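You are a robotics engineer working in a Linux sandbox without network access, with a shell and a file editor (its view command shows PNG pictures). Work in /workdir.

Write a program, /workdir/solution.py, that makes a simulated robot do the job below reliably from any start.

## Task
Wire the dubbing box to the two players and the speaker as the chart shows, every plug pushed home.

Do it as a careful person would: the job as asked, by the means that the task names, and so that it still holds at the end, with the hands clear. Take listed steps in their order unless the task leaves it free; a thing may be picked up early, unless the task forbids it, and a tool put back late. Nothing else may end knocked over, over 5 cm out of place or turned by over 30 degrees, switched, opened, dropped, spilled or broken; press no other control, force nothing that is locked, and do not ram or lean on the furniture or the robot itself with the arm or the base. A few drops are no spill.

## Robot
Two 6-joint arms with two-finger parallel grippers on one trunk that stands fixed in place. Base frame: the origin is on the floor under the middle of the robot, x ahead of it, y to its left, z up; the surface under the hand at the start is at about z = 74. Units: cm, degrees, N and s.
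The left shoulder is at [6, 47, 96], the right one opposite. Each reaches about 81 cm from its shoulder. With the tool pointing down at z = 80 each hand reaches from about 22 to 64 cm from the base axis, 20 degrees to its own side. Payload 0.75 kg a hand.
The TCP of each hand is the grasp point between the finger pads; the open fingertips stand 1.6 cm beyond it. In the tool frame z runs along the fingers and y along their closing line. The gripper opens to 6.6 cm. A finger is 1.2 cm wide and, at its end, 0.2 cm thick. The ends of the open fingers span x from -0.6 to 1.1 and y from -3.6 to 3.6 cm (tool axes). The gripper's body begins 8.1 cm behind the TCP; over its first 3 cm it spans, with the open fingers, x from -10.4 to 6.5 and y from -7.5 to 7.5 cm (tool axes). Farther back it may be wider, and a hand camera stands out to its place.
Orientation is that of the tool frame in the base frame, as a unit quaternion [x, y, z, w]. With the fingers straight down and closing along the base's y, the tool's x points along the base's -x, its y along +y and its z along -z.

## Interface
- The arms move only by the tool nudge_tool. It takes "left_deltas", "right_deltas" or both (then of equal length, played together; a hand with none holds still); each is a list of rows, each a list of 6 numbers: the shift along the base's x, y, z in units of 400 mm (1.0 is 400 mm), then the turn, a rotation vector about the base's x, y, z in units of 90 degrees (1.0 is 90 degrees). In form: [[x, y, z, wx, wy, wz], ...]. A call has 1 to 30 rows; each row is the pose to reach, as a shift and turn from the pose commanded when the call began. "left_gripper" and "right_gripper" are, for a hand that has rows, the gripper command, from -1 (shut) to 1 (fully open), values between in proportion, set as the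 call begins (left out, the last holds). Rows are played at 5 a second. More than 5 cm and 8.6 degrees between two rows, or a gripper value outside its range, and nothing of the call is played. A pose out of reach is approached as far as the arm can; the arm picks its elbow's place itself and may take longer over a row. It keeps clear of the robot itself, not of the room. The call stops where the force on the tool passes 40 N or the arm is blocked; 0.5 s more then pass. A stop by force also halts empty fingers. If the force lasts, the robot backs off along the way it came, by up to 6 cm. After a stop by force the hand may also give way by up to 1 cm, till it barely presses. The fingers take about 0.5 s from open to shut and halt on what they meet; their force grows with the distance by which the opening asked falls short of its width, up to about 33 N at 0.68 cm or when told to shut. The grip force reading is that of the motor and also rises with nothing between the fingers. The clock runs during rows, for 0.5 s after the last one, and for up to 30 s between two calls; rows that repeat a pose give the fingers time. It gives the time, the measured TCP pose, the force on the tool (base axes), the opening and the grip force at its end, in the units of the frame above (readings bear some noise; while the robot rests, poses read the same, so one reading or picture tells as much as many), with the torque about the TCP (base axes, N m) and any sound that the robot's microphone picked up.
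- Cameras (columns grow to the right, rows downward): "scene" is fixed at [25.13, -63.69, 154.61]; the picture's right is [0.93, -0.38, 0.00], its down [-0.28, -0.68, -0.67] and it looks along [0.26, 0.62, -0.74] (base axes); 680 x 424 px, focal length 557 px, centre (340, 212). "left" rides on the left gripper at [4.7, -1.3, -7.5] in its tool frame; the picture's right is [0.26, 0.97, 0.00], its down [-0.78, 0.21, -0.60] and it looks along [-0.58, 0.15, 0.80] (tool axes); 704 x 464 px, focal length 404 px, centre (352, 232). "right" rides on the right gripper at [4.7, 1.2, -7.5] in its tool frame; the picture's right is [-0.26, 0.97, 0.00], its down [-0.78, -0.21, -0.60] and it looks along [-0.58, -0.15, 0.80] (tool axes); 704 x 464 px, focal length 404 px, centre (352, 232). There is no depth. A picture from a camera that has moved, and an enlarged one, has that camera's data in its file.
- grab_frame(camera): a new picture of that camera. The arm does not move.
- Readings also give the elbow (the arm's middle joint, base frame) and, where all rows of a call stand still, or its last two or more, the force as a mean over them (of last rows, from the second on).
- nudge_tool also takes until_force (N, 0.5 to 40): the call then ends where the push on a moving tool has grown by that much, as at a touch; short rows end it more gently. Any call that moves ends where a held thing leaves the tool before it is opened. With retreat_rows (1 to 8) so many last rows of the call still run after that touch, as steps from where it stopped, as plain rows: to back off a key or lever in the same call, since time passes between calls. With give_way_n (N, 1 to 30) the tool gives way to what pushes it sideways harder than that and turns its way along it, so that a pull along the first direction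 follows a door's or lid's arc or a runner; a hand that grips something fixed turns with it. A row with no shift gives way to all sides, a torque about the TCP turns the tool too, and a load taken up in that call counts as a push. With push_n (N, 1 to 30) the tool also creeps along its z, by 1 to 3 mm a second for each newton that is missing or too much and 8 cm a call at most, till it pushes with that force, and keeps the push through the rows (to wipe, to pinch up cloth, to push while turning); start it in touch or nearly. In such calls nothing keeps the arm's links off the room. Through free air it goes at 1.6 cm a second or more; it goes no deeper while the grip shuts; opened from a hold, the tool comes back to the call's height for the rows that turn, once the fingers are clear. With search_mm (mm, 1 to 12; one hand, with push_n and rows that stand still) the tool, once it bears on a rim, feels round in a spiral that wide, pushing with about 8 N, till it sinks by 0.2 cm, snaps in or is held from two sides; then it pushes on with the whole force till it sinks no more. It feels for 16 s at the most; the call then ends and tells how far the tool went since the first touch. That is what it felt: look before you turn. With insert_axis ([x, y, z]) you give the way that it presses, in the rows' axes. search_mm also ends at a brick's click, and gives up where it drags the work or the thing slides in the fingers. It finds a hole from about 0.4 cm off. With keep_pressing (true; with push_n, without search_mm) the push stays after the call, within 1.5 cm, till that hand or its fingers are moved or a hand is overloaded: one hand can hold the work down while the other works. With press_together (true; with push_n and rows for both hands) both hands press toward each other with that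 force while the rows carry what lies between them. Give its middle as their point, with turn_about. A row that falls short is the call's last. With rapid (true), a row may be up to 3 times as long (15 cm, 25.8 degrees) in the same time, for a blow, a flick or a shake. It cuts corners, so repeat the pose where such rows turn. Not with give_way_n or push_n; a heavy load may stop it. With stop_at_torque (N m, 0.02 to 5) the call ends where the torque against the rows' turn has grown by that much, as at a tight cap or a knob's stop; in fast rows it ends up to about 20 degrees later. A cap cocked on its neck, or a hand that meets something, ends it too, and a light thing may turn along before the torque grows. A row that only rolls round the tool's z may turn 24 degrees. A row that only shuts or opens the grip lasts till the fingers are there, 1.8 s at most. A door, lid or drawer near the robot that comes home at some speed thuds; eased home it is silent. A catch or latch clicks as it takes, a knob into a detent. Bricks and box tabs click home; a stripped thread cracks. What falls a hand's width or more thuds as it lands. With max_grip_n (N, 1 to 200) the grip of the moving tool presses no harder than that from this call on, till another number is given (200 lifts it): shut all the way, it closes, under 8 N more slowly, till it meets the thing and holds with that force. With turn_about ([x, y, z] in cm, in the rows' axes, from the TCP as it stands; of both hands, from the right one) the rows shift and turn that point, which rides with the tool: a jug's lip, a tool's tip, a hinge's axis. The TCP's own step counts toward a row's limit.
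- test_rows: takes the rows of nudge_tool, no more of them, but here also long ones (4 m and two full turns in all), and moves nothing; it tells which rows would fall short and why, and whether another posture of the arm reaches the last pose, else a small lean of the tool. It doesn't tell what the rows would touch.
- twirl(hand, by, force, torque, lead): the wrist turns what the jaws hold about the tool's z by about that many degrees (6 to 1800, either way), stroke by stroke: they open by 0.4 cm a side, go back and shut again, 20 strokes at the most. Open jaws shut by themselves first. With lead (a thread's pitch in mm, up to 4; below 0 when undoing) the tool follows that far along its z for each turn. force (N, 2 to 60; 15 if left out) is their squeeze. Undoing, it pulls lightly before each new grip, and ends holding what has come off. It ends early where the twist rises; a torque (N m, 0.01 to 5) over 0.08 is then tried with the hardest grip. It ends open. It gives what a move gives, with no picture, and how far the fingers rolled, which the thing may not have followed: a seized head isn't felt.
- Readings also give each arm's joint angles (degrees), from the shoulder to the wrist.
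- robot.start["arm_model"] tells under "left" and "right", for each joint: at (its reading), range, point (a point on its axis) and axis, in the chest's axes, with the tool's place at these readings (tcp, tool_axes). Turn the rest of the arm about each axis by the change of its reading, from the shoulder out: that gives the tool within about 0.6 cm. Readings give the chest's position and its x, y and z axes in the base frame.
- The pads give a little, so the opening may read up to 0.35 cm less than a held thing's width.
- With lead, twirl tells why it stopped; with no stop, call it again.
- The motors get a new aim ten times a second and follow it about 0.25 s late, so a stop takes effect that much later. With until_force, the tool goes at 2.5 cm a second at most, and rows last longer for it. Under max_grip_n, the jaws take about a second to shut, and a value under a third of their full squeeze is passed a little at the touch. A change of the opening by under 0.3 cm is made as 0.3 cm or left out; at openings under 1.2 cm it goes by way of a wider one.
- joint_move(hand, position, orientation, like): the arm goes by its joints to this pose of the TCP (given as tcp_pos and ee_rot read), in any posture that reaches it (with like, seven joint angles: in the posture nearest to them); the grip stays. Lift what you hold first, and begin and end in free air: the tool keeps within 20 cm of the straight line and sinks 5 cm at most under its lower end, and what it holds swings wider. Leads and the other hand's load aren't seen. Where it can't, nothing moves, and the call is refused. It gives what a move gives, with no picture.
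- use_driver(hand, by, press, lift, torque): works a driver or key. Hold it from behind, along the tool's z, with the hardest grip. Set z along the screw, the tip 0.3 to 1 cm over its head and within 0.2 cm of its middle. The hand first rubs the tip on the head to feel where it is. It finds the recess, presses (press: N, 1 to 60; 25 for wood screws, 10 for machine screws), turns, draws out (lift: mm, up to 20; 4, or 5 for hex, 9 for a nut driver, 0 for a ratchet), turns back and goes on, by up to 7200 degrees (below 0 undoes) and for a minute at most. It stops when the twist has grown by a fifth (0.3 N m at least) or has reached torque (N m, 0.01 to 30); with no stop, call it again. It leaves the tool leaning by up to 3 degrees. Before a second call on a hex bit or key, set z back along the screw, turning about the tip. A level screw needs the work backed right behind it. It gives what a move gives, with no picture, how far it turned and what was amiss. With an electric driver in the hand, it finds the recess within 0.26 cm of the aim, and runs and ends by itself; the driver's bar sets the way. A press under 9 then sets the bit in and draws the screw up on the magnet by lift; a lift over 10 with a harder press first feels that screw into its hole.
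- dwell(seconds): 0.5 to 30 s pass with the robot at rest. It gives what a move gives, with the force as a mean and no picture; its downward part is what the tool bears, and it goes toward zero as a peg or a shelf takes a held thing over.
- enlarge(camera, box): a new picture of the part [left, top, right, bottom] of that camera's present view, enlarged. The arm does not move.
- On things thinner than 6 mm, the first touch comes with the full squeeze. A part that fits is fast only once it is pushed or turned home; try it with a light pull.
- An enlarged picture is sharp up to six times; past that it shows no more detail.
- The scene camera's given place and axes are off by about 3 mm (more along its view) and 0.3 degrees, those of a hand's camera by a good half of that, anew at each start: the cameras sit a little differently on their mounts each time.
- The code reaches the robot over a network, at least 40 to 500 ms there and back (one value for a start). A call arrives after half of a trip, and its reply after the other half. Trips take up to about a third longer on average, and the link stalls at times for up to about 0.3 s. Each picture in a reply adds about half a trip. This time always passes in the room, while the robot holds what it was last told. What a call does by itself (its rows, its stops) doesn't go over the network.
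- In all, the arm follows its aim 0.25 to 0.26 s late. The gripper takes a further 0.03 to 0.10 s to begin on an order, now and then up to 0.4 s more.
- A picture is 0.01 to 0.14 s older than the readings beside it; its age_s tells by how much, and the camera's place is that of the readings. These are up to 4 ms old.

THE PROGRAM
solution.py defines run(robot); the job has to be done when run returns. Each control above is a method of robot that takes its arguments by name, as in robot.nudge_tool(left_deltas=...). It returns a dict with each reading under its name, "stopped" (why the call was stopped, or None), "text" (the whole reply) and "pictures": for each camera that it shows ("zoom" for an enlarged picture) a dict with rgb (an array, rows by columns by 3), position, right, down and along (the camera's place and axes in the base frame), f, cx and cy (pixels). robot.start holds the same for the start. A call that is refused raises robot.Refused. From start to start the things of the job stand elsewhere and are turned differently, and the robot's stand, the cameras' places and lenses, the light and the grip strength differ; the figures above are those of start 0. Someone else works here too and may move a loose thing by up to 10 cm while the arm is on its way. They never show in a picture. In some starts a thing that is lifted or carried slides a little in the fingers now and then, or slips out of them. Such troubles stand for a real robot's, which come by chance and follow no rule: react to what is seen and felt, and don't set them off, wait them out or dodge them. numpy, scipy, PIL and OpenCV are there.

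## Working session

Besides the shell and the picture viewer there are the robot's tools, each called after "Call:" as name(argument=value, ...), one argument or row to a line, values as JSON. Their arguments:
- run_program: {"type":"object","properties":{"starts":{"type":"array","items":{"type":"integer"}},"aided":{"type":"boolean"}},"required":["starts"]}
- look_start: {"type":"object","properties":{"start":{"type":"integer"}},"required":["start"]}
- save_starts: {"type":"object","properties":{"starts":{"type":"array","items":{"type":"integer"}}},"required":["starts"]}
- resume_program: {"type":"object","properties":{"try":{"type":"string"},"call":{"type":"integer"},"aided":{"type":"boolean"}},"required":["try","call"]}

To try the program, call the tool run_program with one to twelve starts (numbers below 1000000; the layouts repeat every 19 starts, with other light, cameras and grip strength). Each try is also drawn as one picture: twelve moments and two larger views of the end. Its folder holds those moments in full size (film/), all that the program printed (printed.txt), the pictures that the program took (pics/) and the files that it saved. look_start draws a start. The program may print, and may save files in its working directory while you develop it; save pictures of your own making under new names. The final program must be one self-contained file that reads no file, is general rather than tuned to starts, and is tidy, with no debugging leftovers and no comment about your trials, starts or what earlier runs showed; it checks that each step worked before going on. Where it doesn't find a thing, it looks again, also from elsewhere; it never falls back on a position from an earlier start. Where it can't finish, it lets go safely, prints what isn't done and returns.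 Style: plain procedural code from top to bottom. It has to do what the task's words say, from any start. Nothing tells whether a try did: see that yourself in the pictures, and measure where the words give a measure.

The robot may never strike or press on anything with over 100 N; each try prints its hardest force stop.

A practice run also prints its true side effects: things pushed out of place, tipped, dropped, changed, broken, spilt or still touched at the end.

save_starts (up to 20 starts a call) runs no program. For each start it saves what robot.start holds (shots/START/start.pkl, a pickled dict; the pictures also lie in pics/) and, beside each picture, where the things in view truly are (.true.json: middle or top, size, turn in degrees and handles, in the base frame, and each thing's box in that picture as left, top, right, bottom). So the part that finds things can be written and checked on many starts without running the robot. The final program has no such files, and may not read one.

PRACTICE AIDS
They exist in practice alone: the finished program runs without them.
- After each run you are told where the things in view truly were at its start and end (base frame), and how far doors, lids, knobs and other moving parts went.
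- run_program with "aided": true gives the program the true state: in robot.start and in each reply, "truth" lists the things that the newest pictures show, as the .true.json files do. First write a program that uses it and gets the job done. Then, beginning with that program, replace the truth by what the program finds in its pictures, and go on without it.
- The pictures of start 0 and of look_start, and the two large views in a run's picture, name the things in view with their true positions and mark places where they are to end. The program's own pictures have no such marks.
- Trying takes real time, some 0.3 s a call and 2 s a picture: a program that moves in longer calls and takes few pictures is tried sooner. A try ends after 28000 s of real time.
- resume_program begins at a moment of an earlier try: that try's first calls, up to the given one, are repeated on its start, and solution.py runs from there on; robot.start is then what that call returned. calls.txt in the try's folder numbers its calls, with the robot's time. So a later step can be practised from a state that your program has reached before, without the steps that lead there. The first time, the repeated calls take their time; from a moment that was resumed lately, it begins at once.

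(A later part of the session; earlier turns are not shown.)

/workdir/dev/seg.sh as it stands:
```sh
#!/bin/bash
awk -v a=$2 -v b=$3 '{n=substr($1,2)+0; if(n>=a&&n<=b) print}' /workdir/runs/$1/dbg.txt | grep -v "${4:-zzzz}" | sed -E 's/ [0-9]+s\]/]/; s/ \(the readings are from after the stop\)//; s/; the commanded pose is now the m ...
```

View /workdir/view/m.png

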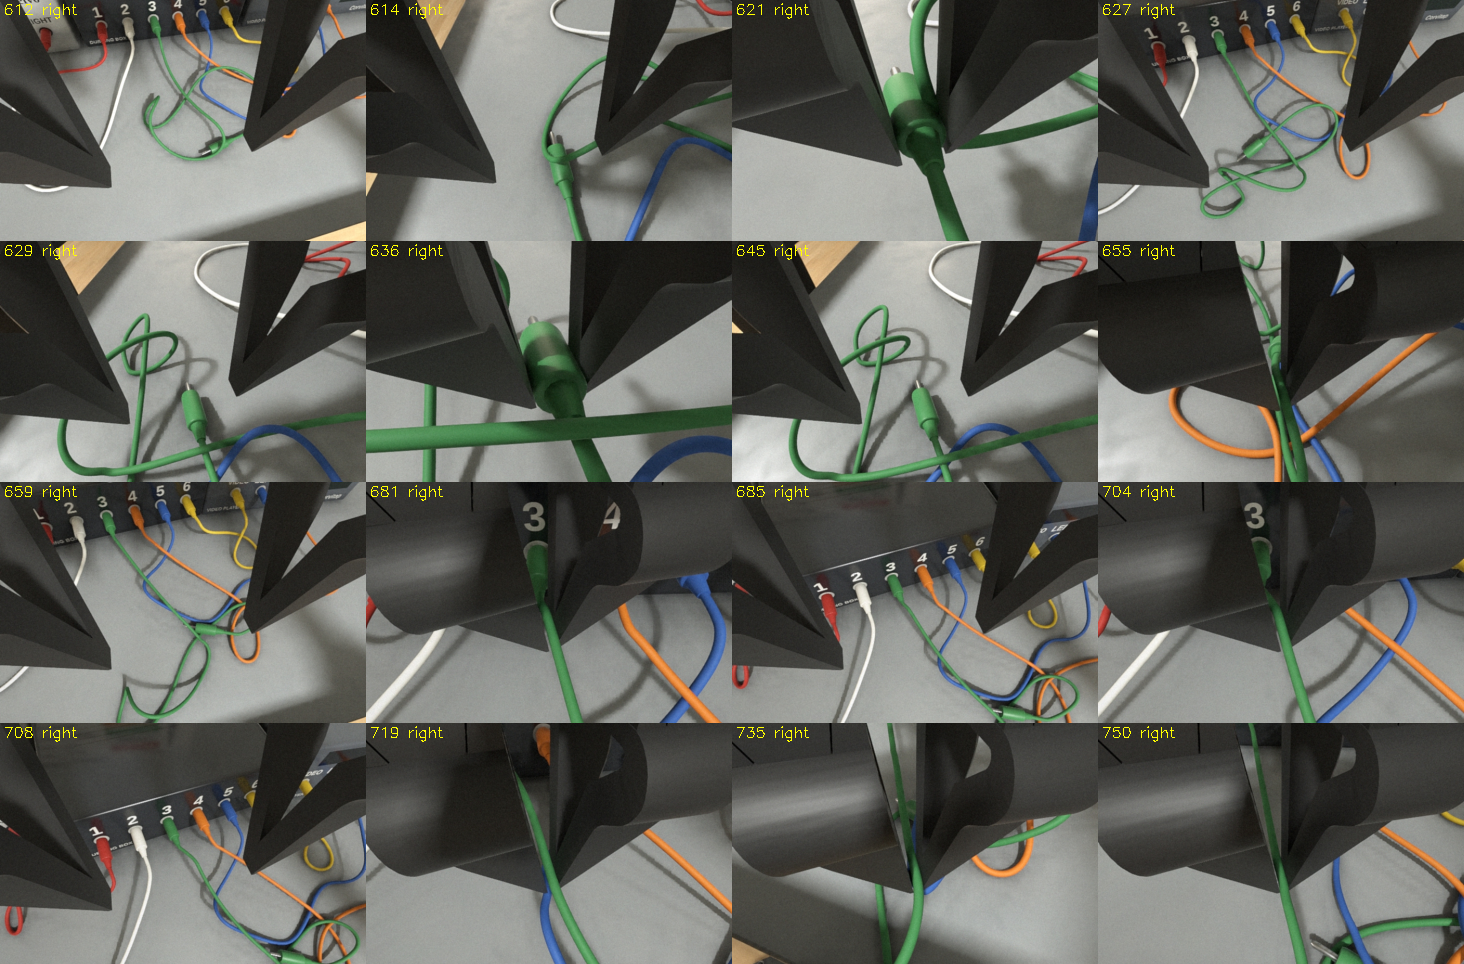

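```bash
cd /workdir; cat > /tmp/t.py <<'EOF'
import glob,re,numpy as np
C=['red','orange','yellow','green','blue','white']
rows=[]
for f in sorted(glob.glob('/workdir/runs/02[4-9]_*/dbg.txt')+glob.glob('/workdir/runs/03*/dbg.txt')):
    L=open(f).read().split('\n'); col=None
    for i,l in enumerate(L):
        m=re.search(r'PLAN (\w+)',l)
        if m: col=m.group(1)
        m=re.search(r'^\[(\d+).*stray \[(.*)\]',l)
        if m and col and 'stray' not in L[i-2]:
            w=np.array([float(x) for x in m.group(2).split()]); k=C.index(col)
            h=re.search(r'lean (\S+) skew (\S+) match (\S+) open (\S+)',L[i-1])
            nxt=' '.join(L[i+1:i+7]); out=[t for t in ('CAUGHT','LOST','thud',"can't",'pop') if t in nxt]
            rows.append((w[k],np.delete(w,k).max(),f.split('/')[-2],m.group(1),col,h.groups() if h else None,out))
print(len(rows)); a=np.array([r[:2] for r in rows])
bins=[0,.05,.08,.1,.12,.14,.16,.176,.2,.25,1]
print('own  ',np.histogram(a[:,0],bins)[0]); print('other',np.histogram(a[:,1],bins)[0])
for r in sorted(rows,key=lambda r:-r[0]):
    if .095<r[0]<.18: print(r)
print('low match'); 
for r in rows:
    if r[5] and float(r[5][2])<0.72 and max(r[:2])<.176: print(r)
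EOF
python3 /tmp/t.py | sed 's/np.float64//g' | cut -c1-140; grep -n "def locate_unit" -A42 src/p2*.py
```

```text
204:def locate_unit(cell, view, owner):
205-    """Find a unit's empty sockets in a picture, and correct its place by them if it has moved."""
206-    own, rays = np.flatnonzero(SOCKET_UNIT == owner), {}
207-    for collar in find_collars(view):
208-        off = (view["at"] + view["axes"] @ collar["local"] - cell["sockets"][own]) @ socket_axes(cell, own[0])
209-        off = np.linalg.norm(off / [6.0, 2.0 if len(own) > 1 else 6.0, 1.2], axis=1)
210-        if off.min() < 1 and collar["shade"] == SOCKET_SHADE[own[0]]:
211-            rays[own[off.argmin()]] = outline_rays(view, collar)
212-    which, spread = list(rays), np.array([1.0, 0.5, 0.05])
213-
214-    def misfit(x):
215-        units = cell["units"] + x[:3] * spread
216-        places = socket_places(units, cell["table"] + SOCKET_HEIGHT + 0.25 * x[3])[which]
217-        off = collar_misfit(view["at"] + 0 * places, np.array([view["axes"]] * len(which)), np.array(list(rays.values())),
218-                            places, units[SOCKET_UNIT[which], 2])
219-        return np.r_[(off / [1e-3, 1e-3, 1.5e-3, 8e-4, 8e-4]).ravel(), x]
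220-
221-    if which:
222-        change = least_squares(misfit, np.zeros(4), loss="soft_l1", f_scale=4).x[:3] * spread
223-        if np.linalg.norm(change * [1, 1, 6]) > 0.5:
224-            shift_unit(cell, owner, change[:2], change[2])
225-    return which
226-
227-
228-def clearance(cell, points):
229-    """How far in front of the nearest panel the points are; negative behind the panels."""
230-    offset = np.asarray(points)[..., None, :2] - cell["units"][:, :2]
231-    cos, sin = np.cos(cell["units"][:, 2]), np.sin(cell["units"][:, 2])
232-    before = -offset[..., 0] * cos - offset[..., 1] * sin
233-    along = offset[..., 1] * cos - offset[..., 0] * sin
234-    beside = np.maximum(np.maximum(along - UNIT_LEFT, UNIT_RIGHT - along), 0)
235-    return np.where(beside > 0, np.hypot(np.maximum(before, 0), beside), before).min(-1)
236-
237-
238-def table_corner(cell):
239-    """The x of the table's near edge and the y of its left one."""
240-    return cell["units"][2, :2] + TABLE_CORNER
241-
242-
243-def measure_collar(view, place, heading, shade, reach=0.8):
244-    """The exact place of a collar near the given one, and how much of its rim was seen."""
245-    grey = cv2.GaussianBlur(view["rgb"].astype(np.float32).mean(2), (0, 0), 0.5 + view["f"] / 1200)
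246-    plane, grain = about(2, heading)[:, 1:].T, 0.025Traceback (most recent call last):
  File "/tmp/t.py", line 14, in <module>
    rows.append((w[k],np.delete(w,k).max(),f.split('/')[-2],m.group(1),col,h.groups() if h else None,out))
                 ~^^^
IndexError: index 5 is out of bounds for axis 0 with size 5
```

```bash
cd /workdir && sed -i 's/k=C.index(col)$/k=C.index(col)\n            if len(w)<6: continue/' /tmp/t.py && python3 /tmp/t.py | sed 's/np.float64//g' | cut -c1-140
```

```text
900
own   [708  81  19  13  14  15  15   4   8  23]
other [523  92  57  20  13  69  45  13  39  29]
((0.17), (0.22), '028_start1978', '472', 'blue', ('24.04', '0.0', '0.84', '1.22'), ['CAUGHT'])
((0.17), (0.16), '029_start2149', '381', 'green', ('20.2', '-0.01', '0.92', '1.15'), [])
((0.17), (0.0), '031_start234', '476', 'white', ('24.55', '0.01', '0.96', '1.13'), [])
((0.17), (0.04), '037_start2624', '625', 'orange', ('23.72', '0.0', '1.0', '1.16'), [])
((0.17), (0.15), '039_start248', '542', 'blue', ('24.77', '0.01', '0.8', '1.18'), [])
((0.17), (0.06), '039_start249', '230', 'white', ('20.03', '0.01', '0.85', '1.16'), [])
((0.16), (0.0), '027_start221', '282', 'white', ('36.74', '-0.02', '0.96', '1.15'), [])
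((0.16), (0.0), '029_start2263', '403', 'green', ('29.68', '-0.01', '0.84', '1.17'), [])
((0.16), (0.08), '029_start2301', '237', 'orange', ('17.61', '-0.0', '1.0', '1.14'), [])
((0.16), (0.0), '031_start234', '591', 'white', ('26.72', '0.01', '0.92', '1.16'), [])
((0.16), (0.0), '034_start2396', '487', 'green', ('21.4', '-0.04', '0.88', '1.18'), [])
((0.16), (0.0), '037_start2587', '615', 'green', ('25.14', '-0.0', '0.88', '1.13'), [])
((0.16), (0.0), '037_start2606', '665', 'green', ('23.71', '0.01', '0.76', '1.15'), [])
((0.16), (0.14), '039_start244', '944', 'green', ('23.45', '0.01', '0.88', '1.18'), [])
((0.16), (0.0), '039_start245', '617', 'green', ('22.94', '0.01', '0.92', '1.15'), [])
((0.15), (0.0), '025_start190', '148', 'green', ('25.14', '0.0', '0.68', '1.22'), [])
((0.15), (0.0), '027_start217', '701', 'green', ('29.86', '-0.02', '0.77', '1.17'), [])
((0.15), (0.0), '027_start219', '426', 'blue', ('24.55', '0.0', '0.92', '1.16'), [])
((0.15), (0.05), '027_start225', '238', 'yellow', ('23.04', '0.0', '0.9', '1.12'), [])
((0.15), (0.0), '027_start227', '416', 'blue', ('24.52', '0.02', '1.0', '1.13'), [])
((0.15), (0.15), '028_start2016', '422', 'green', ('22.68', '0.01', '0.84', '1.15'), [])
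((0.15), (0.1), '029_start2225', '165', 'orange', ('22.36', '-0.01', '0.96', '1.15'), [])
((0.15), (0.12), '029_start2225', '273', 'green', ('31.78', '-0.0', '1.0', '1.18'), [])
((0.15), (0.02), '034_start2377', '215', 'orange', ('25.8', '0.0', '1.0', '1.14'), [])
((0.15), (0.17), '037_start2605', '452', 'blue', ('27.26', '0.01', '0.92', '1.16'), [])
((0.15), (0.0), '037_start2624', '738', 'green', ('1.08', '0.0', '1.0', '1.14'), [])
((0.15), (0.0), '039_start244', '621', 'green', ('17.64', '-0.05', '0.62', '1.2'), ['LOST', 'thud'])
((0.15), (0.09), '039_start249', '463', 'orange', ('23.15', '0.01', '0.88', '1.16'), [])
((0.14), (0.05), '026_start194', '265', 'orange', ('25.31', '0.01', '0.92', '1.17'), [])
((0.14), (0.16), '027_start221', '669', 'green', ('22.81', '-0.01', '0.8', '1.15'), [])
((0.13), (0.2), '027_start219', '257', 'white', ('39.31', '-0.04', '0.84', '1.19'), ['CAUGHT'])
((0.13), (0.04), '027_start224', '587', 'green', ('36.44', '-0.0', '0.88', '1.16'), [])
((0.13), (0.02), '027_start227', '148', 'yellow', ('23.81', '0.0', '1.0', '1.13'), [])
((0.13), (0.07), '028_start1959', '401', 'green', ('33.46', '0.01', '0.76', '1.16'), [])
((0.13), (0.06), '034_start2358', '229', 'orange', ('19.4', '0.0', '0.96', '1.14'), [])
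((0.13), (0.07), '034_start2434', '324', 'green', ('30.87', '0.01', '0.76', '1.16'), [])
((0.13), (0.03), '036_start196', '132', 'green', ('34.8', '0.0', '0.8', '1.13'), [])
((0.13), (0.04), '039_start241', '472', 'orange', ('23.71', '0.0', '0.88', '1.16'), [])
((0.12), (0.0), '028_start2035', '395', 'green', ('30.9', '-0.0', '0.88', '1.15'), [])
((0.12), (0.0), '029_start2301', '482', 'green', ('30.99', '-0.0', '0.88', '1.16'), [])
((0.12), (0.0), '037_start2605', '293', 'white', ('21.71', '0.01', '0.88', '1.16'), [])
((0.12), (0.03), '039_start241', '148', 'yellow', ('24.29', '0.01', '0.92', '1.16'), [])
((0.12), (0.03), '039_start245', '461', 'orange', ('22.5', '-0.0', '0.92', '1.15'), [])
((0.12), (0.15), '039_start2586', '526', 'orange', ('24.19', '-0.01', '0.96', '1.16'), [])
((0.11), (0.02), '027_start216', '211', 'yellow', ('22.32', '0.0', '0.92', '1.15'), [])
((0.11), (0.0), '027_start221', '602', 'green', ('28.98', '-0.01', '1.0', '1.15'), [])
((0.11), (0.05), '027_start226', '427', 'orange', ('22.51', '0.01', '0.92', '1.15'), [])
((0.11), (0.28), '028_start2111', '197', 'blue', ('25.3', '0.0', '0.76', '1.15'), [])
((0.11), (0.06), '034_start2358', '104', 'blue', ('23.13', '0.01', '1.0', '1.17'), ['thud'])
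((0.11), (0.0), '034_start2377', '97', 'blue', ('22.5', '0.01', '0.88', '1.18'), ['thud'])
((0.11), (0.06), '036_start199', '118', 'green', ('29.74', '-0.0', '0.96', '1.18'), [])
((0.11), (0.17), '037_start2643', '581', 'orange', ('25.99', '0.0', '1.0', '1.13'), [])
((0.11), (0.08), '039_start247', '549', 'orange', ('25.86', '0.0', '1.0', '1.17'), [])
((0.1), (0.35), '028_start1921', '242', 'orange', ('19.43', '0.01', '0.69', '1.16'), ['CAUGHT'])
((0.1), (0.0), '028_start2073', '57', 'green', ('29.85', '-0.0', '0.96', '1.15'), [])
((0.1), (0.08), '029_start2244', '147', 'orange', ('20.7', '-0.0', '0.96', '1.17'), [])
((0.1), (0.07), '037_start2587', '438', 'orange', ('22.97', '-0.0', '0.88', '1.15'), [])
low match
((0.15), (0.0), '025_start190', '148', 'green', ('25.14', '0.0', '0.68', '1.22'), [])
((0.0), (0.0), '026_start4', '44', 'white', ('23.77', '0.0', '0.68', '1.17'), [])
((0.0), (0.0), '027_start224', '250', 'white', ('24.11', '0.03', '0.68', '1.16'), [])
((0.04), (0.14), '031_start230', '278', 'white', ('22.31', '0.01', '0.64', '1.14'), [])
((0.02), (0.0), '037_start2586', '688', 'white', ('-161.42', '0.07', '0.65', '1.18'), ["can't"])
((0.0), (0.0), '039_start244', '274', 'white', ('28.86', '0.01', '0.64', '1.18'), [])
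((0.15), (0.0), '039_start244', '621', 'green', ('17.64', '-0.05', '0.62', '1.2'), ['LOST', 'thud'])
((0.03), (0.0), '039_start248', '259', 'white', ('23.58', '-0.0', '0.68', '1.18'), [])
((0.06), (0.16), '039_start248', '752', 'green', ('31.57', '0.02', '0.69', '1.18'), [])
```

```bash
cd /workdir && W=170 dev/seg.sh 039_start241 572 630 "hover\|trim\|enter\|push \|clutter\|down \[" | head -30; echo; W=170 dev/seg.sh 039_start240 226 345 "hover\|trim\|enter\|push \|down \[" | head -60
```

```text
[572]   HOME left green 0 0 True [1.6 -0.1 -0.06]
[605]  found green 15 [] 
[608]   cord end [19.32 12.48 74.44] [-0.78 0.63 0.]
[610]   tow 29 1.05 7
[610]   pull 15.66 [24.78 8.18 74.74] [26.35 31.41 0.]
[610]   hoist to [61.16 14.29 96.14] tail 48.3 drawn 48.86
[616]   cord grip [-0.17 -0.04 0.15] 0.2 [-1.67 0.83 8.71]
[618]   at [61.06 14.09 94.79] 0.34
[619]    way 7 0 12 0.07
[620]   at [50.48 39.39 78.82] 0.34
[626]  found green 1 [([42.1, 32.6, 74.5] -140, 0.98)] 
[628]   close 0.0 [([41.96, 32.43, 74.5] -139, 0.97)] 
[628]  PLAN green left for right port 3 [25. 0. 0.] 3.33
[630]   pick refit [0.05 0.06 0.2] h 0.56 pitch -0.03 1.0 1.0

[228]  found white 1 [([38.6, -18.3, 74.7] -48, 0.92)] 
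[230]   close 0.0 [([38.56, -18.34, 74.77] -49, 0.93)] 
[230]  PLAN white right direct tape LEFT [31. 0. 0.] 3.54
[230]   clutter [0. 0. 0. 0.]
[232]   pick refit [0. -0.03 -0.06] h 0.62 pitch -0.01 0.92 0.96
[237]   held [-0.42 -0.13 1.5] lean 48.87 skew -0.01 match 0.76 open 1.18
[237]   stray [0. 0. 0. 0. 0. 0.26]
[239]   held [-0.58 -0.19 1.78] lean -130.11 skew 0.02 match 0.88 open 1.18
[239]   stray [0. 0. 0. 0. 0. 0.28]
[239]   CAUGHT
[244]  found white 1 [([38.8, -18.6, 74.7] -52, 0.99)] 
[246]   close 0.0 [([38.77, -18.55, 74.76] -52, 0.92)] 
[246]  PLAN white right direct tape LEFT [31. 0. 0.] 19.6
[248]   tow 44 0.3 2
[248]   pull 0.72 [36.06 -15.17 74.69] [-6.89 5.79 0.]
[252]   cord grip [0.09 0.07 0.14] 0.21 [-7.11 -6.51 7.34]
[255]   towed 0.34 [-6.86 5.68 0.9]
[260]  found white 1 [([31.8, -12.5, 74.8] -75, 0.92)] 
[263]   close 0.6 [([31.83, -12.65, 74.37] -75, 0.86)] 
[263]  PLAN white left direct tape LEFT [25. 0. 0.] 2.93
[263]   clutter [0.48 0.29 0.56 0.19]
[265]   pick refit [0.02 -0.03 -0.03] h 0.25 pitch -0.0 0.86 0.88
[267]   bad grip 2.25
[271]  found white 1 [([31.9, -12.7, 74.8] -76, 0.92)] 
[274]   close 1.2 [([31.99, -12.72, 74.45] -76, 0.86)] 
[274]  PLAN white left direct tape LEFT [31. 0. 0.] 11.02
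[274]   clutter [0.32 0.23 0.48 0.15]
[276]   pick refit [0.05 -0.06 -0.06] h 0.31 pitch -0.05 0.83 0.81
[281]   held [-0.28 0.11 1.63] lean 24.75 skew -0.03 match 0.68 open 1.18
[281]   stray [0. 0. 0. 0.21 0. 0.]
[283]   held [-0.28 0.12 1.69] lean 26.61 skew -0.02 match 0.88 open 1.18
[283]   stray [0. 0. 0. 0.21 0. 0.]
[283]   CAUGHT
[289]  found white 1 [([32.9, -12.8, 74.6] -72, 0.97)] 
[292]   close 1.2 [([32.98, -13.07, 74.15] -71, 0.92)] 
[292]  PLAN white left direct tape LEFT [31. 0. 0.] 18.51
[294]   tow 44 0.65 2
[294]   pull 1.3 [31.24 -8.91 74.69] [5.79 6.89 0.]
[298]   cord grip [0.2 0.01 0.18] 0.21 [-2.3 7.08 5.69]
[301]    !! left ["stopped in row 2 (left hand): the force on the tool changed by as much as was asked; the commanded pose now lies on the row's line, as far along as the
[301]   towed 0.34 [1.87 1.68 0.51]
[311]  found white 3 [([34.3, -11.6, 74.9] -81, 0.85)] 
[314]   close 1.2 [([34.38, -11.58, 74.59] -78, 0.88)] 
[314]  PLAN white left direct tape LEFT [25. 0. 0.] 2.52
[314]   clutter [0.26 0.29 0.25 0.31]
[316]   pick refit [0.06 -0.13 -0.13] h 0.37 pitch 0.02 0.71 0.79
[323]   held [0.25 0.14 1.39] lean 34.5 skew 0.0 match 0.88 open 1.2
[323]   stray [0. 0. 0. 0.23 0. 0.]
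[325]   held [0.22 0.14 1.43] lean 34.74 skew 0.0 match 0.85 open 1.2
[325]   stray [0. 0. 0. 0.22 0. 0.]
[325]   CAUGHT
[337]  found white 4 [([34.1, -11.7, 75.] -78, 0.83)] 
[340]   close 1.2 [([34.16, -11.59, 74.73] -75, 0.86)] 
[340]  PLAN white left direct tape LEFT [25. 0. 0.] 26.65
[340]   clutter [0.03 0.01 0.06 0.]
[342]   pick refit [0.05 -0.09 -0.09] h 0.55 pitch -0.03 0.78 0.79
```

```bash
cd /workdir && ls && wc -l src/*.py solution.py && diff -rq src src_v8
```

```text
build.py
dev
pics
runs
shots
solution.py
src
src_v1
src_v2
src_v3
src_v4
src_v5
src_v6
src_v7
src_v8
start0
view
    53 src/dbg.py
   297 src/p1_arm.py
   270 src/p2_sockets.py
   173 src/p3_room.py
   338 src/p4_plugs.py
   127 src/p5_a_planning.py
   120 src/p5_b_searching.py
   261 src/p5_c_handling.py
   203 src/p6_plugging.py
   149 src/p7_job.py
  1886 solution.py
  3877 total
```

```bash
cd /workdir && cat src/p7_job.py
```

```text
# ---------------------------------------------------------------- the job

# The wiring chart: each lead's two sockets. The leads are listed in the order in which they are laid.
CHART = {"red": ("tape RIGHT", "port 1"), "yellow": ("video VIDEO", "port 6"), "white": ("tape LEFT", "port 2"),
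         "blue": ("video LEFT", "port 5"), "orange": ("video RIGHT", "port 4"), "green": ("speaker INPUT", "port 3")}

# Poses of the left hand from which it surveys the units (x, y, z, heading, lean, roll); the right hand's are mirrored.
SURVEY = [(28, 38, 97, 0, 10, 0), (28, 25, 100, -40, 0, 0), (30, 20, 92, -45, 25, 0),
          (31, 2, 92, -15, 20, -30), (30, 10, 95, 35, 10, 0), (30, 22, 90, 0, 25, 15)]

# Nothing new is begun after so many seconds, or once an arm has so often run into something unforeseen.
TIME_LIMIT, BUMP_LIMIT = 3000, 8


def must_stop(cell):
    return any(arm["clock"] > TIME_LIMIT or arm["bumps"] >= BUMP_LIMIT for arm in cell["arms"].values())


def survey(cell):
    """Look at the units from several sides with both hands; find the sockets and the arms' errors."""
    arms = cell["arms"].values()
    for arm in arms:
        arm["parked"] = move(arm, parking_pose(arm), step=3.5, opening=FULL_OPENING)
    for change in ((0, 0, 0, 0, 0, 0), (3, 5, 1, 8, 4, 0), (-2, -4, 3, -5, -6, 0)):
        for arm in arms:
            for pose in np.add(SURVEY, change) * [1, arm["side"], 1, arm["side"], 1, arm["side"]]:
                move(arm, (pose[:3], tool_frame(*np.radians(pose[3:]))), step=3.5)
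                view = look(arm)
                cell["views"].append(dict(view, collars=find_collars(view)))
            arm["parked"] = move(arm, parking_pose(arm), step=3.5)
            arm["cast"] = white_balance(cell["views"][-len(SURVEY):])
        found = calibrate(cell) and np.bincount(SOCKET_UNIT, cell["sightings"]).min() >= 2
        if "fit" in cell: D("survey", found, "table", cell["table"], cell["sightings"], (cell["units"] * [1, 1, 57.3]).ravel(), cell["fit"][1].mean())  #DBG
        if found:
            return True
    return False


def look_over_table(cell):
    """Note where the plugs of all leads lie."""
    for view in sweep(cell, [np.array([middle_line(cell), y, cell["table"]]) for y in (26, -26)]):
        for colour, spots in cell["last seen"].items():
            for plug in find_lying(cell, view, colour):
                if plug["sureness"] > 0.82 and all(np.linalg.norm((plug["middle"] - spot)[:2]) > 1.6 for spot in spots):
                    spots.append(plug["middle"])
        if all(len(spots) >= 2 for spots in cell["last seen"].values()):
            break
    D("overview", {colour: len(spots) for colour, spots in cell["last seen"].items()})  #DBG


def confirm(cell, plan, sockets):
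    """Look closely at the chosen plug with the hand that is to take it, and plan anew. None if it is not there."""
    for only in (False, True):
        if plan["cost"] == np.inf:
            break
        arm = plan["arm"]
        plug = look_closely(cell, arm, plan["plug"], plan["grasp"][1])
        plan = plug and plan_move(cell, [plug], sockets, [arm["hand"]] if only else HANDS)
        if plan is None or plan["arm"] is arm:
            break
    return plan


def carry_out(cell, plan):
    """Take a plug and plug it in, or lay it down where it can be taken better."""
    arm, plug, k = plan["arm"], plan["plug"], plan["socket"]
    if pick_up(cell, arm, plug, *plan["grasp"]) and plan["direct"] and plug_in(cell, arm, k):
        if not cell["plugged"][k]:
            press_home(cell, k, plug["colour"])
    elif not arm["held"]:
        cell["tried"].append(plug["middle"])
    else:
        cell["slips"] += plan["direct"]
        if not lay_down(cell, arm, plan):
            D(" LOST")  #DBG
            cell["slips"] += not plan["direct"]
        cell["last seen"][plug["colour"]].append(tool_pose(arm)[0])
        let_go(arm)


def wire_lead(cell, colour, heading):
    """Plug in the ends of one lead that are still loose; heading is the side from which they are looked for."""
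    mirages, hauls = [], 0
    cell.update(tried=[], slips=0, snags=0)
    for _ in range(14):
        SAVE(cell)  #DBG
        sockets = [k for k in cell["wiring"][colour] if k not in cell["plugged"]]
        if not sockets or must_stop(cell):
            return
        plugs = find_plugs(cell, colour, len(sockets), mirages, heading)
        if not plugs:
            hauls += 1
            if hauls > 4 or not haul_in(cell, colour, mirages):
                return
            mirages.clear()
            continue
        first = plan_move(cell, plugs, sockets)
        if first is None:
            return
        cell["last seen"][colour] = [plug["middle"] for plug in sorted(plugs, key=lambda plug: plug is first["plug"])]
        plan = confirm(cell, first, sockets)
        if plan: D(" PLAN", colour, plan["arm"]["hand"], "direct" if plan["direct"] else "for " + plan["plugger"]["hand"], SOCKET_NAME[plan["socket"]], np.degrees(plan["grasp"]), plan["cost"])  #DBG
        if plan is None:
            mirages.append(first["plug"])
        elif plan["cost"] == np.inf or tries(cell, plan["plug"]["middle"]) % 3 == 2:
            cell["tried"].append(plan["plug"]["middle"])
            if not tow(cell, plan["plug"]) and tries(cell, plan["plug"]["middle"]) % 2 == 0:
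                haul_in(cell, colour)
        else:
            carry_out(cell, plan)


def left_to_do(cell):
    return ["%s lead in %s" % (colour, SOCKET_NAME[k]) for colour, sockets in cell["wiring"].items() for k in sockets
            if not cell["plugged"].get(k)]


def run(robot):
    # "plugged" tells, for each socket that holds a plug, whether the plug is home.
    cell = {"arms": {hand: new_arm(robot, hand) for hand in HANDS}, "table": TABLE_HEIGHT, "views": [], "plugged": {},
            "wiring": {colour: [SOCKET_NAME.index(name) for name in names] for colour, names in CHART.items()},
            "last seen": {colour: [] for colour in CHART}}
    if not survey(cell):
        print("Not done: the sockets were not found, so nothing is wired.")
        return
    look_over_table(cell)
    for colour in ("red", "yellow", "white"):
        wire_lead(cell, colour, 0.0)
    unweave(cell, "green", ["blue", "orange"])
    arms = cell["arms"].values()
    colour_of = {k: colour for colour, sockets in cell["wiring"].items() for k in sockets}
    for heading in np.radians([0, 45, -45] * 2):
        for colour in CHART:
            if not any("pop" in arm["heard"] for arm in arms):      # a plug that pops out is seen to first
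                wire_lead(cell, colour, heading)
        D("ROUND", left_to_do(cell))  #DBG
        for arm in arms:
            arm["heard"].clear()
        for k in sorted(cell["plugged"]):
            press_home(cell, k, colour_of[k])
        if must_stop(cell) or not left_to_do(cell) and not any("pop" in arm["heard"] for arm in arms):
            break
    for arm in arms:
        if not arm["parked"] and not park(cell, arm):
            shift_tool(arm, 12 * UP)
    D("END", left_to_do(cell), "cpu", time.process_time())  #DBG
    print("Not done: " + ", ".join(left_to_do(cell)) if left_to_do(cell) else "All twelve plugs are home.")
```

```bash
cd /workdir && cat src/p4_plugs.py
```

```text
# ---------------------------------------------------------------- seeing plugs

COLOURS = {"red": (3.5, 0.65), "orange": (24, 0.74), "yellow": (47, 0.67), "green": (127, 0.42), "blue": (221, 0.59),
           "white": (40, 0.03)}     # hue and saturation
LEAD_SHINE = 1.4    # how much brighter than the table a lead's strongest channel is
WARMTH = 6.0        # how much the white lead's cream tint counts, beside its brightness, against the grey table

# A plug along its axis, from its middle (cm): sleeve, body, pin.
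SLEEVE_END, BODY_REAR, BODY_FRONT, PIN_TIP = -2.5, -1.5, 1.1, 2.5
BODY_RADIUS, CORD_RADIUS = 0.65, 0.2


def white_balance(views):
    """A camera's colour cast, taken from the grey surfaces that it has seen."""
    pixels = np.concatenate([view["rgb"][:200:4, ::4].reshape(-1, 3) for view in views]).astype(np.float32)
    pixels = pixels[(pixels.min(1) > np.maximum(40, 0.7 * pixels.max(1))) & (pixels.max(1) < 250)]
    return np.median(pixels / pixels.mean(1, keepdims=True), 0)


def colour_signal(view, colour):
    """How much of a lead's colour each pixel holds, and the pixel's brightness."""
    pure = cv2.cvtColor(np.float32([[[*COLOURS[colour], 1]]]), cv2.COLOR_HSV2RGB)[0, 0]
    rgb, burnt = view["rgb"] / view["arm"]["cast"], (view["rgb"] > 250) & (pure > 0.8)
    if burnt.any():     # overexposed channels are made up from the others, as if the pixel showed this lead
        brightest = LEAD_SHINE * np.percentile(rgb[::8, ::8].min(2), 85)
        value = np.minimum(rgb / pure, np.where(pure > 0.8, np.inf, brightest).astype(np.float32)).max(2, keepdims=True)
        rgb = np.where(burnt, value * pure, rgb)
    rgb = cv2.GaussianBlur(rgb, (0, 0), 0.9)
    grey = rgb.mean(2)
    if colour == "white":
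        red, green, blue = np.moveaxis(np.log(rgb + 6), 2, 0)
        pale = np.clip((0.32 - red + blue) / 0.12, 0, 1) * np.clip(2 - np.abs(green - 0.7 * red - 0.3 * blue) / 0.06, 0, 1)
        return grey * pale * np.exp(WARMTH * np.minimum(red - blue, 0.15)), grey
    tint = pure / pure.mean() - 1
    amount = rgb @ (tint / (tint @ tint))
    stray = np.abs(rgb @ (np.cross(tint, unit(np.ones(3))) / (tint @ tint)).astype(np.float32))
    allowed = (0.6 if colour in ("green", "blue") else 0.18) * np.abs(amount) + 2
    return np.maximum(amount, 0) * np.clip(2.5 - 2 * stray / allowed, 0, 1), grey


def table_points(cell, view, pixels, height=0.0):
    """Where the pixels' rays come down to that height above the table."""
    rays = np.concatenate([(pixels - view["centre"]) / view["f"], np.ones(pixels.shape[:-1] + (1,))], -1) @ view["axes"].T
    return view["at"] + rays * (cell["table"] + height - view["at"][2]) / np.minimum(rays[..., 2:], -0.01)


def in_sight(cell, view, points):
    """Which points of the table a picture shows, with no unit, finger or part of the robot's platform in the way."""
    p, axes = view["tool"]
    pixels, rays = project(view, points), points - view["at"]
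    upward = rays / np.minimum(rays[..., 2:], -0.01)
    seen = np.all((pixels > -1) & (pixels < view["arm"]["size"]), -1) & (clearance(cell, points) > 0)
    seen &= np.all((points[..., :2] - table_corner(cell)) * [1, -1] > -2, -1)
    seen &= (points + upward * (PLATFORM_TOP - points[..., 2:]))[..., 0] > PLATFORM_FRONT - 0.5
    for height in (1.5, 3.5, 6, 9):
        seen &= room_from_units(cell, points + height * upward) > 0
    eye, rays = (view["at"] - p) @ axes, rays @ axes
    for z in np.linspace(-4, 1.8, 14):
        low, high, thickness = (np.interp(z, FINGERS[::-1, 0], sizes) for sizes in FINGERS[::-1, 1:].T)
        x, y, _ = np.moveaxis(eye + rays * (z - eye[2]) / np.maximum(rays[..., 2:], 0.01), -1, 0)
        seen &= outside(low - x, x - high, np.abs(np.abs(y) - (view["opening"] + thickness) / 2) - thickness / 2) > 0.15
    return seen


def colour_share(cell, view, colour):
    """From 0 to 1, how surely each pixel shows a lead. White is what stands out from the table round it."""
    signal, grey = colour_signal(view, colour)
    if colour != "white":
        return np.clip((signal / (grey + 6) - 0.3) / 0.35, 0, 1)
    step = int(np.clip(0.6 * view["f"] / (view["at"][2] - cell["table"]), 8, 24))
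    pixels = np.moveaxis(np.mgrid[step // 2:grey.shape[0]:step, step // 2:grey.shape[1]:step][::-1], 0, -1)
    values = sample(signal, pixels)
    bare = in_sight(cell, view, table_points(cell, view, pixels)) & (values > 0.5 * sample(grey, pixels))
    around = np.lib.stride_tricks.sliding_window_view(np.pad(np.where(bare, values, 999), 5, constant_values=999), (11, 11))
    around = np.sort(around.reshape(bare.shape + (-1,)), -1)
    ground = np.take_along_axis(around, np.sum(around < 999, -1, keepdims=True) // 2, -1)[..., 0]
    return np.clip((signal / (cv2.resize(ground, grey.shape[::-1]) + 2) - 1.15) / 0.2, 0, 1)


def half_widths(share):
    """How many pixels deep each pixel lies within a patch of colour."""
    return cv2.distanceTransform(cv2.medianBlur((share > 0.5).astype(np.uint8), 3), cv2.DIST_L2, 5)


def plug_outline(middle, axis, eye):
    """Points on a plug's outline as seen from the eye, with tangents, outward directions and which are in sight."""
    ahead = (eye - middle) @ axis
    near = eye - middle - ahead * axis
    height = max(np.linalg.norm(near), 1.0)
    near = unit(near)
    side = np.cross(axis, near)
    rows = []
    for sign in (1, -1):
        rows += [(s, BODY_RADIUS, sign * np.arccos(BODY_RADIUS / height), 0, 0) for s in np.linspace(-1.3, 0.85, 12)]
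        graze = np.arccos(np.clip((0.42 + 0.15 * (ahead - BODY_REAR)) / height, -0.9, 0.9))
        rows += [(s, 0.42 + 0.15 * (s - BODY_REAR), sign * graze, 0.15, 0) for s in np.linspace(-2.42, -1.7, 5)]
        rows += [(BODY_FRONT, 0.6, sign * (a if ahead < BODY_FRONT else np.pi - a), 0, 1)
                 for a in np.linspace(0.1, 1.1, 6)]
        rows += [(-1.46, 0.62, sign * (a if ahead > BODY_REAR else np.pi - a), 0, -1) for a in (0.9, 1.05, 1.2)]
    s, radius, angle, slope, end = np.array(rows).T[..., None]
    spoke = np.cos(angle) * near + np.sin(angle) * side
    tangents = np.where(end == 0, axis + slope * spoke, np.cross(axis, spoke))
    hidden = (slope > 0) & (s > BODY_REAR - 0.1 - 0.5 * abs(ahead - BODY_REAR) / height)
    return middle + s * axis + radius * spoke, tangents, np.where(end == 0, spoke, end * axis), ~hidden[:, 0]


def outline_edges(view, signal, colour, middle, axis, reach):
    """Search up to reach cm across the expected outline for the plug's true edge."""
    points, tangents, outward, usable = plug_outline(middle, axis, view["at"])
    pixels = project(view, points)
    normals = unit((project(view, points + 0.01 * tangents) - pixels) @ [[0, 1], [-1, 0]] + 1e-12)
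    normals *= np.sign(np.sum(normals * (project(view, points + 0.01 * outward) - pixels), 1, keepdims=True) + 1e-12)
    scale = view["f"] / max((middle - view["at"]) @ view["axes"][:, 2], 1.0)
    half = max(1.5, 0.035 * scale)
    steps = np.arange(-np.ceil(2 * reach * scale) - 2, np.ceil(2 * reach * scale) + 3) / 2
    inside, outside = (sample(signal, pixels[:, None] + (steps + d)[:, None] * normals[:, None]) for d in (-half, half))
    fall = (inside - outside) / (np.percentile(inside, 80, axis=1, keepdims=True) + 6)
    strength = fall if colour == "white" else fall * np.clip(1.4 - outside / (inside + 1e-3), 0, 1)
    best = np.argmax(strength * (1 - 0.3 * (steps / steps[-1]) ** 2), 1)
    peak = fall[np.arange(len(best)), best]
    weight = np.maximum(fall - 0.5 * peak[:, None], 0) * (np.abs(steps - steps[best, None]) < 2 * half) + 1e-9
    found = pixels + (weight @ steps / weight.sum(1))[:, None] * normals
    usable &= np.all((pixels > 4) & (pixels < np.array(signal.shape[::-1]) - 5), 1)
    if colour == "white" and view.get("light collar"):
        usable &= (points - middle) @ axis < BODY_FRONT - 0.7
    if view["opening"] < 1.7:
        x, y, z = ((points - view["tool"][0]) @ view["tool"][1]).T
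        covered = (x < 1.0) & ((x > -0.55) | (y * view["arm"]["eye"][1] > 0))
        usable &= ~(covered & (np.abs(y) > view["opening"] / 2 - 0.15) & (z < 3.5))
    return found, normals, usable, peak > (0.12 if colour == "white" else 0.2), scale


def fit_plug(sights, colour, middle, axis, prior, reaches=(0.3, 0.2, 0.12, 0.08)):
    """Fit a plug's pose to its outline in (view, signal) pairs; prior(middle, axis) gives further misfits."""
    for reach in reaches:
        edges = [outline_edges(view, signal, colour, middle, axis, reach) for view, signal in sights]
        across = np.linalg.svd(axis[None])[2][1:]

        def misfit(x):
            moved, turned = middle + x[:3], unit(axis + x[3:] @ across)
            parts = []
            for (view, _), (found, normals, usable, strong, scale) in zip(sights, edges):
                off = np.sum((project(view, plug_outline(moved, turned, view["at"])[0]) - found) * normals, 1)
                parts.append(off[usable & strong] / (0.5 + 0.012 * scale))
            return np.concatenate(parts), np.asarray(prior(moved, turned), float)

        x = np.zeros(5)
        off, belief = misfit(x)
        start = np.r_[off, belief]
        slopes = np.array([np.concatenate(misfit(1e-4 * e)) - start for e in np.eye(5)]).T / 1e-4
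        for width in (8, 4, 2.5, 2, 2):
            now = start + slopes @ x
            weight = np.r_[1 / (1 + (now[:len(off)] / width) ** 2) ** 2, np.ones(len(belief))]
            firmness = (slopes.T * weight) @ slopes + np.diag([4, 4, 4, 10, 10])
            x = -np.linalg.solve(firmness, (slopes.T * weight) @ start)
        off = misfit(x)[0]
        middle, axis = middle + x[:3], unit(axis + x[3:] @ across)
    in_sight = sum(e[2].sum() for e in edges)
    return {"colour": colour, "middle": middle, "axis": axis, "sights": sights,
            "match": np.sum(np.abs(off) < 2.2) / max(in_sight, 25)}


def best_fit(sights, colour, prior, guesses):
    """Fit a plug from one guessed (middle, axis) after another till it fits well."""
    best = {"match": -1}
    for middle, axis in guesses:
        if best["match"] < 0.9:
            plug = fit_plug(sights, colour, middle, axis, prior, (0.4, 0.3, 0.2, 0.12, 0.08, 0.06))
            best = plug if plug["match"] > best["match"] + 0.02 else best
    return best


def plug_likeness(view, share, middles, axes):
    """Up to 1, how much the lead's colour lies in the shape of a plug, for each of these poses."""
    sight = unit(view["at"] - middles)
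    side = unit(np.cross(axes, sight))
    slant = np.abs(np.sum(axes * sight, -1))
    rim = BODY_RADIUS * slant / np.sqrt(1.01 - slant**2)
    marks = [(s, t, 0, 1.0) for s in (-1.25, -0.55, 0.15, 0.85) for t in (-0.45, 0, 0.45)]
    marks += [(-1.9, 0, 0, 1.5), (-2.35, 0, 0, 1.5), (-2.9, 0, 0, 1.5)]
    marks += [(s, t, 0, -0.8) for s in (-1.25, -0.55, 0.15, 0.85) for t in (-0.9, 0.9)]
    marks += [(1.35, t, 1, -1.5) for t in (-0.4, 0.4)] + [(-1.95, t, -0.6, -1.5) for t in (-0.58, 0.58)]
    marks += [(1.35, 0, 1, -0.7), (2.9, 0, 0, -1.0)]
    s, t, extra, weight = np.array(marks).T
    points = middles[:, None] + (s + extra * rim[:, None])[..., None] * axes[:, None] + t[:, None] * side[:, None]
    return (sample(share - 0.5, project(view, points)) + 0.5) @ weight / weight[weight > 0].sum()


def reversed_plug(middle, axis):
    """The pose of a plug that has its body in the same place but points the other way."""
    return middle + (BODY_FRONT + BODY_REAR) * axis, -axis


def fit_lying(cell, sights, colour, middle, axis):
    """Fit a plug that lies flat on the table or, where that fits badly, one that is propped up."""
    height = cell["table"] + BODY_RADIUS
    flat = fit_plug(sights, colour, middle, axis, lambda m, a: [(m[2] - height) / 0.2, a[2] / 0.06])
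    if flat["match"] > 0.85:
        return flat
    propped = fit_plug(sights, colour, flat["middle"], flat["axis"], lambda m, a: [m[2] - height - 0.5, a[2] / 0.3])
    return propped if propped["match"] > flat["match"] + 0.1 and propped["middle"][2] > height else flat


def find_lying(cell, view, colour):
    """The plugs of one colour that lie on the table, or hang low over it, in a picture; the surest first."""
    share, sights = colour_share(cell, view, colour), [(view, colour_signal(view, colour)[0])]
    thick = half_widths(share)
    rows, columns = np.nonzero((thick > 2) & (thick >= cv2.dilate(thick, np.ones((5, 5)))))
    spots = table_points(cell, view, np.stack([columns, rows], 1), BODY_RADIUS)
    radius = thick[rows, columns] * ((spots - view["at"]) @ view["axes"][:, 2]) / view["f"]
    likely = (radius > 0.34) & (radius < 1.4) & (unit(spots - view["at"])[:, 2] < -0.55) & in_sight(cell, view, spots)
    grid = np.meshgrid(np.radians(np.arange(0, 360, 10)), np.linspace(-1, 1.25, 10), [-0.25, 0, 0.25])
    headings, along, aside = (g.ravel() for g in grid)
    shifts = (about(2, headings) @ np.stack([along, aside, 0 * along], 1)[..., None])[..., 0]
    tried, guesses = [], []
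    for spot in spots[likely][np.argsort(np.abs(radius[likely] - BODY_RADIUS))]:
        if len(tried) < 60 and all(np.linalg.norm(spot - other) > 0.7 for other in tried):
            tried.append(spot)
            for lift in (0, 1.5, 3):
                middles = spot + lift * (view["at"] - spot) / (view["at"] - spot)[2] + shifts
                scores = plug_likeness(view, share, middles, level(headings)) - 0.025 * lift
                best = np.argmax(scores)
                guesses.append((scores[best], spot + shifts[best], middles[best], level(headings[best])))
    plugs, tried = [], []
    for score, spot, middle, axis in sorted(guesses, key=lambda guess: -guess[0]):
        if score > 0.45 and len(tried) < 8 and all(np.linalg.norm(spot - other) > 1.1 for other in tried):
            tried.append(spot)
            fits = [fit_lying(cell, sights, colour, *pose) for pose in ((middle, axis), reversed_plug(middle, axis))]
            for fit in fits:
                fit["sureness"] = (fit["match"] + plug_likeness(view, share, fit["middle"][None], fit["axis"][None])[0]) / 2
            plug = max(fits, key=lambda fit: fit["sureness"])
            if plug["sureness"] > 0.6 and all(np.linalg.norm(plug["middle"] - p["middle"]) > 1.1 for p in plugs):
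                plugs.append(plug)
    return sorted(plugs, key=lambda plug: -plug["sureness"])


def lead_mask(cell, view):
    """Where a picture shows any of the leads."""
    return np.max([colour_share(cell, view, colour) for colour in COLOURS], 0)


def clutter(view, mask, spot, axis, near):
    """How much of the places where the fingertips would come down beside a spot is taken by leads."""
    along, aside = np.meshgrid(np.linspace(-0.5, 0.5, 7), np.outer([1, -1], near + np.linspace(0, 0.5, 4)))
    points = spot + along[..., None] * axis + aside[..., None] * unit(np.cross(axis, view["at"] - spot))
    return sample(mask, project(view, points)).mean()


def cords_cross(cell, view, colour, other):
    """Whether a picture shows the leads of two colours touching."""
    return np.sum(cv2.dilate(colour_share(cell, view, colour), np.ones((7, 7))) * colour_share(cell, view, other) > 0.7) > 8


def trace_cord(cell, view, colour, start, heading):
    """Points along a cord, a centimetre apart, from a start on it as far as the picture shows it."""
    share = cv2.GaussianBlur(colour_share(cell, view, colour), (0, 0), 1.5)
    kinks, bends = (g.ravel() for g in np.meshgrid(np.linspace(-0.45, 0.45, 19), np.linspace(-0.35, 0.35, 11)))
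    turns = kinks[:, None] + bends[:, None] * np.arange(14) / 4
    points = [table_points(cell, view, project(view, start), CORD_RADIUS + 0.1)]
    while len(points) < 45:
        arcs = points[-1] + np.cumsum(level(heading + turns), 1) / 4
        scores = sample(share, project(view, arcs)).mean(1) - 0.3 * np.abs(kinks) - 0.3 * np.abs(bends)
        best = np.argmax(scores)
        if scores[best] < 0.25:
            break
        points.append(arcs[best, 3])
        heading += turns[best, 3]
    return np.array(points)


def seated_middle(cell, k):
    return cell["sockets"][k] - BODY_FRONT * socket_axes(cell, k)[:, 0]


def find_standing(cell, view, k, colour, asides=(0, 0.5, -0.5)):
    """The plug that stands in a socket, with the gap between its body and the collar. It is sought so far aside."""
    view["light collar"] = SOCKET_SHADE[k] > 0      # a white plug's front doesn't show against it
    signal, grey = colour_signal(view, colour)
    axes, home = socket_axes(cell, k), seated_middle(cell, k)

    def prior(middle, axis):
        return np.r_[(middle - home)[2] / 0.25, axis @ axes[:, 1:] / [0.15, 0.06]]

    plug = best_fit([(view, signal)], colour, prior, [(home + axes @ [into, aside, 0], axes[:, 0])
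                                                      for aside in asides for into in (0, -0.6, 0.6, -1.2, 1.3)])
    gaps = np.arange(-0.3, 1.5, 0.025)
    eye = (view["at"] - plug["middle"]) @ axes
    angles = np.arctan2(eye[2], eye[1]) + np.linspace(-1.4, 1.4, 41)
    spokes = np.stack([np.cos(angles), np.sin(angles)], 1) @ axes[:, 1:].T
    centres = plug["middle"] + (BODY_FRONT + gaps)[:, None, None] * plug["axis"]
    inner, outer = (sample(grey, project(view, centres + (COLLAR_RADIUS + d) * spokes)) for d in (-0.06, 0.06))
    rim = np.tanh(SOCKET_SHADE[k] * np.log((inner + 8) / (outer + 8)) / 0.35).mean(1)
    deeper = 0.1 * (view["light collar"] and colour != "white")     # a light collar's rim reads so much deeper than its face
    return dict(plug, gap=gaps[np.argmax(ndimage.gaussian_filter1d(rim, 1.5))] - deeper, rim=rim.max())


def measure_held(arm):
    """Look at the plug in the fingers and note how it sits there. Returns the picture, or None if the plug is not there."""
    held = arm["held"]
    p, axes = tool_pose(arm)
    view = look_enlarged(arm, p + axes @ held["middle"], 1.7)
    p, axes = view["tool"]
    sights = [(view, colour_signal(view, held["colour"])[0])]

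    def prior(middle, axis):
        axis = axis @ axes * np.sign(axis @ axes @ held["axis"])
        return np.r_[((middle - p) @ axes - held["middle"] * [1, 0, 1]) / [0.6, 0.2, 0.4],
                     (axis - held["axis"] * [1, 0, 1]) / [0.25, 0.02, 0.25]]

    guesses = [(p + axes @ (held["middle"] + slide * held["axis"]), axes @ about(1, tilt) @ held["axis"])
               for slide in (0, 0.6, -0.6) for tilt in (0, 0.25, -0.25)]
    best = best_fit(sights, held["colour"], prior, guesses + [reversed_plug(*guesses[0])])
    if best["match"] > 0.5:
        arm["held"] = dict(held, middle=(best["middle"] - p) @ axes, axis=best["axis"] @ axes)
    D("  held", arm["held"]["middle"], "lean", np.degrees(lean_of(arm["held"])), "skew", arm["held"]["axis"][1], "match", best["match"], "open", arm["opening"])  #DBG
    return view if best["match"] > 0.6 else None


def caught_cord(cell, view, held):
    """Whether a cord hangs at the fingertips beside the held plug; there it shows thicker than it would on the table."""
    p, axes = view["tool"]
    pixels = np.dstack(np.indices(view["rgb"].shape[:2])[::-1])

    def scale(point):
        return view["f"] / ((p + axes @ point - view["at"]) @ view["axes"][:, 2])

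    def around(point, radius):
        return np.linalg.norm(pixels - project(view, p + axes @ point), axis=2) < radius * scale(point)

    tips, shares = np.array([0.7, 0, 1.8]), {colour: colour_share(cell, view, colour) for colour in COLOURS}
    plug = np.any([around(held["middle"] + s * held["axis"], 0.72) for s in np.linspace(SLEEVE_END - 1, BODY_FRONT, 14)], 0)
    signal = colour_signal(view, held["colour"])[0]
    shares[held["colour"]] *= ~plug & (signal > 0.4 * np.median(signal[around(held["middle"], 0.5)]))   # no sheen on the fingers
    widths = np.array([half_widths(share)[around(tips, 1.5)].max() for share in shares.values()]) / scale(tips)
    D("  stray", widths)  #DBG
    return widths.max() > 0.88 * CORD_RADIUS
```

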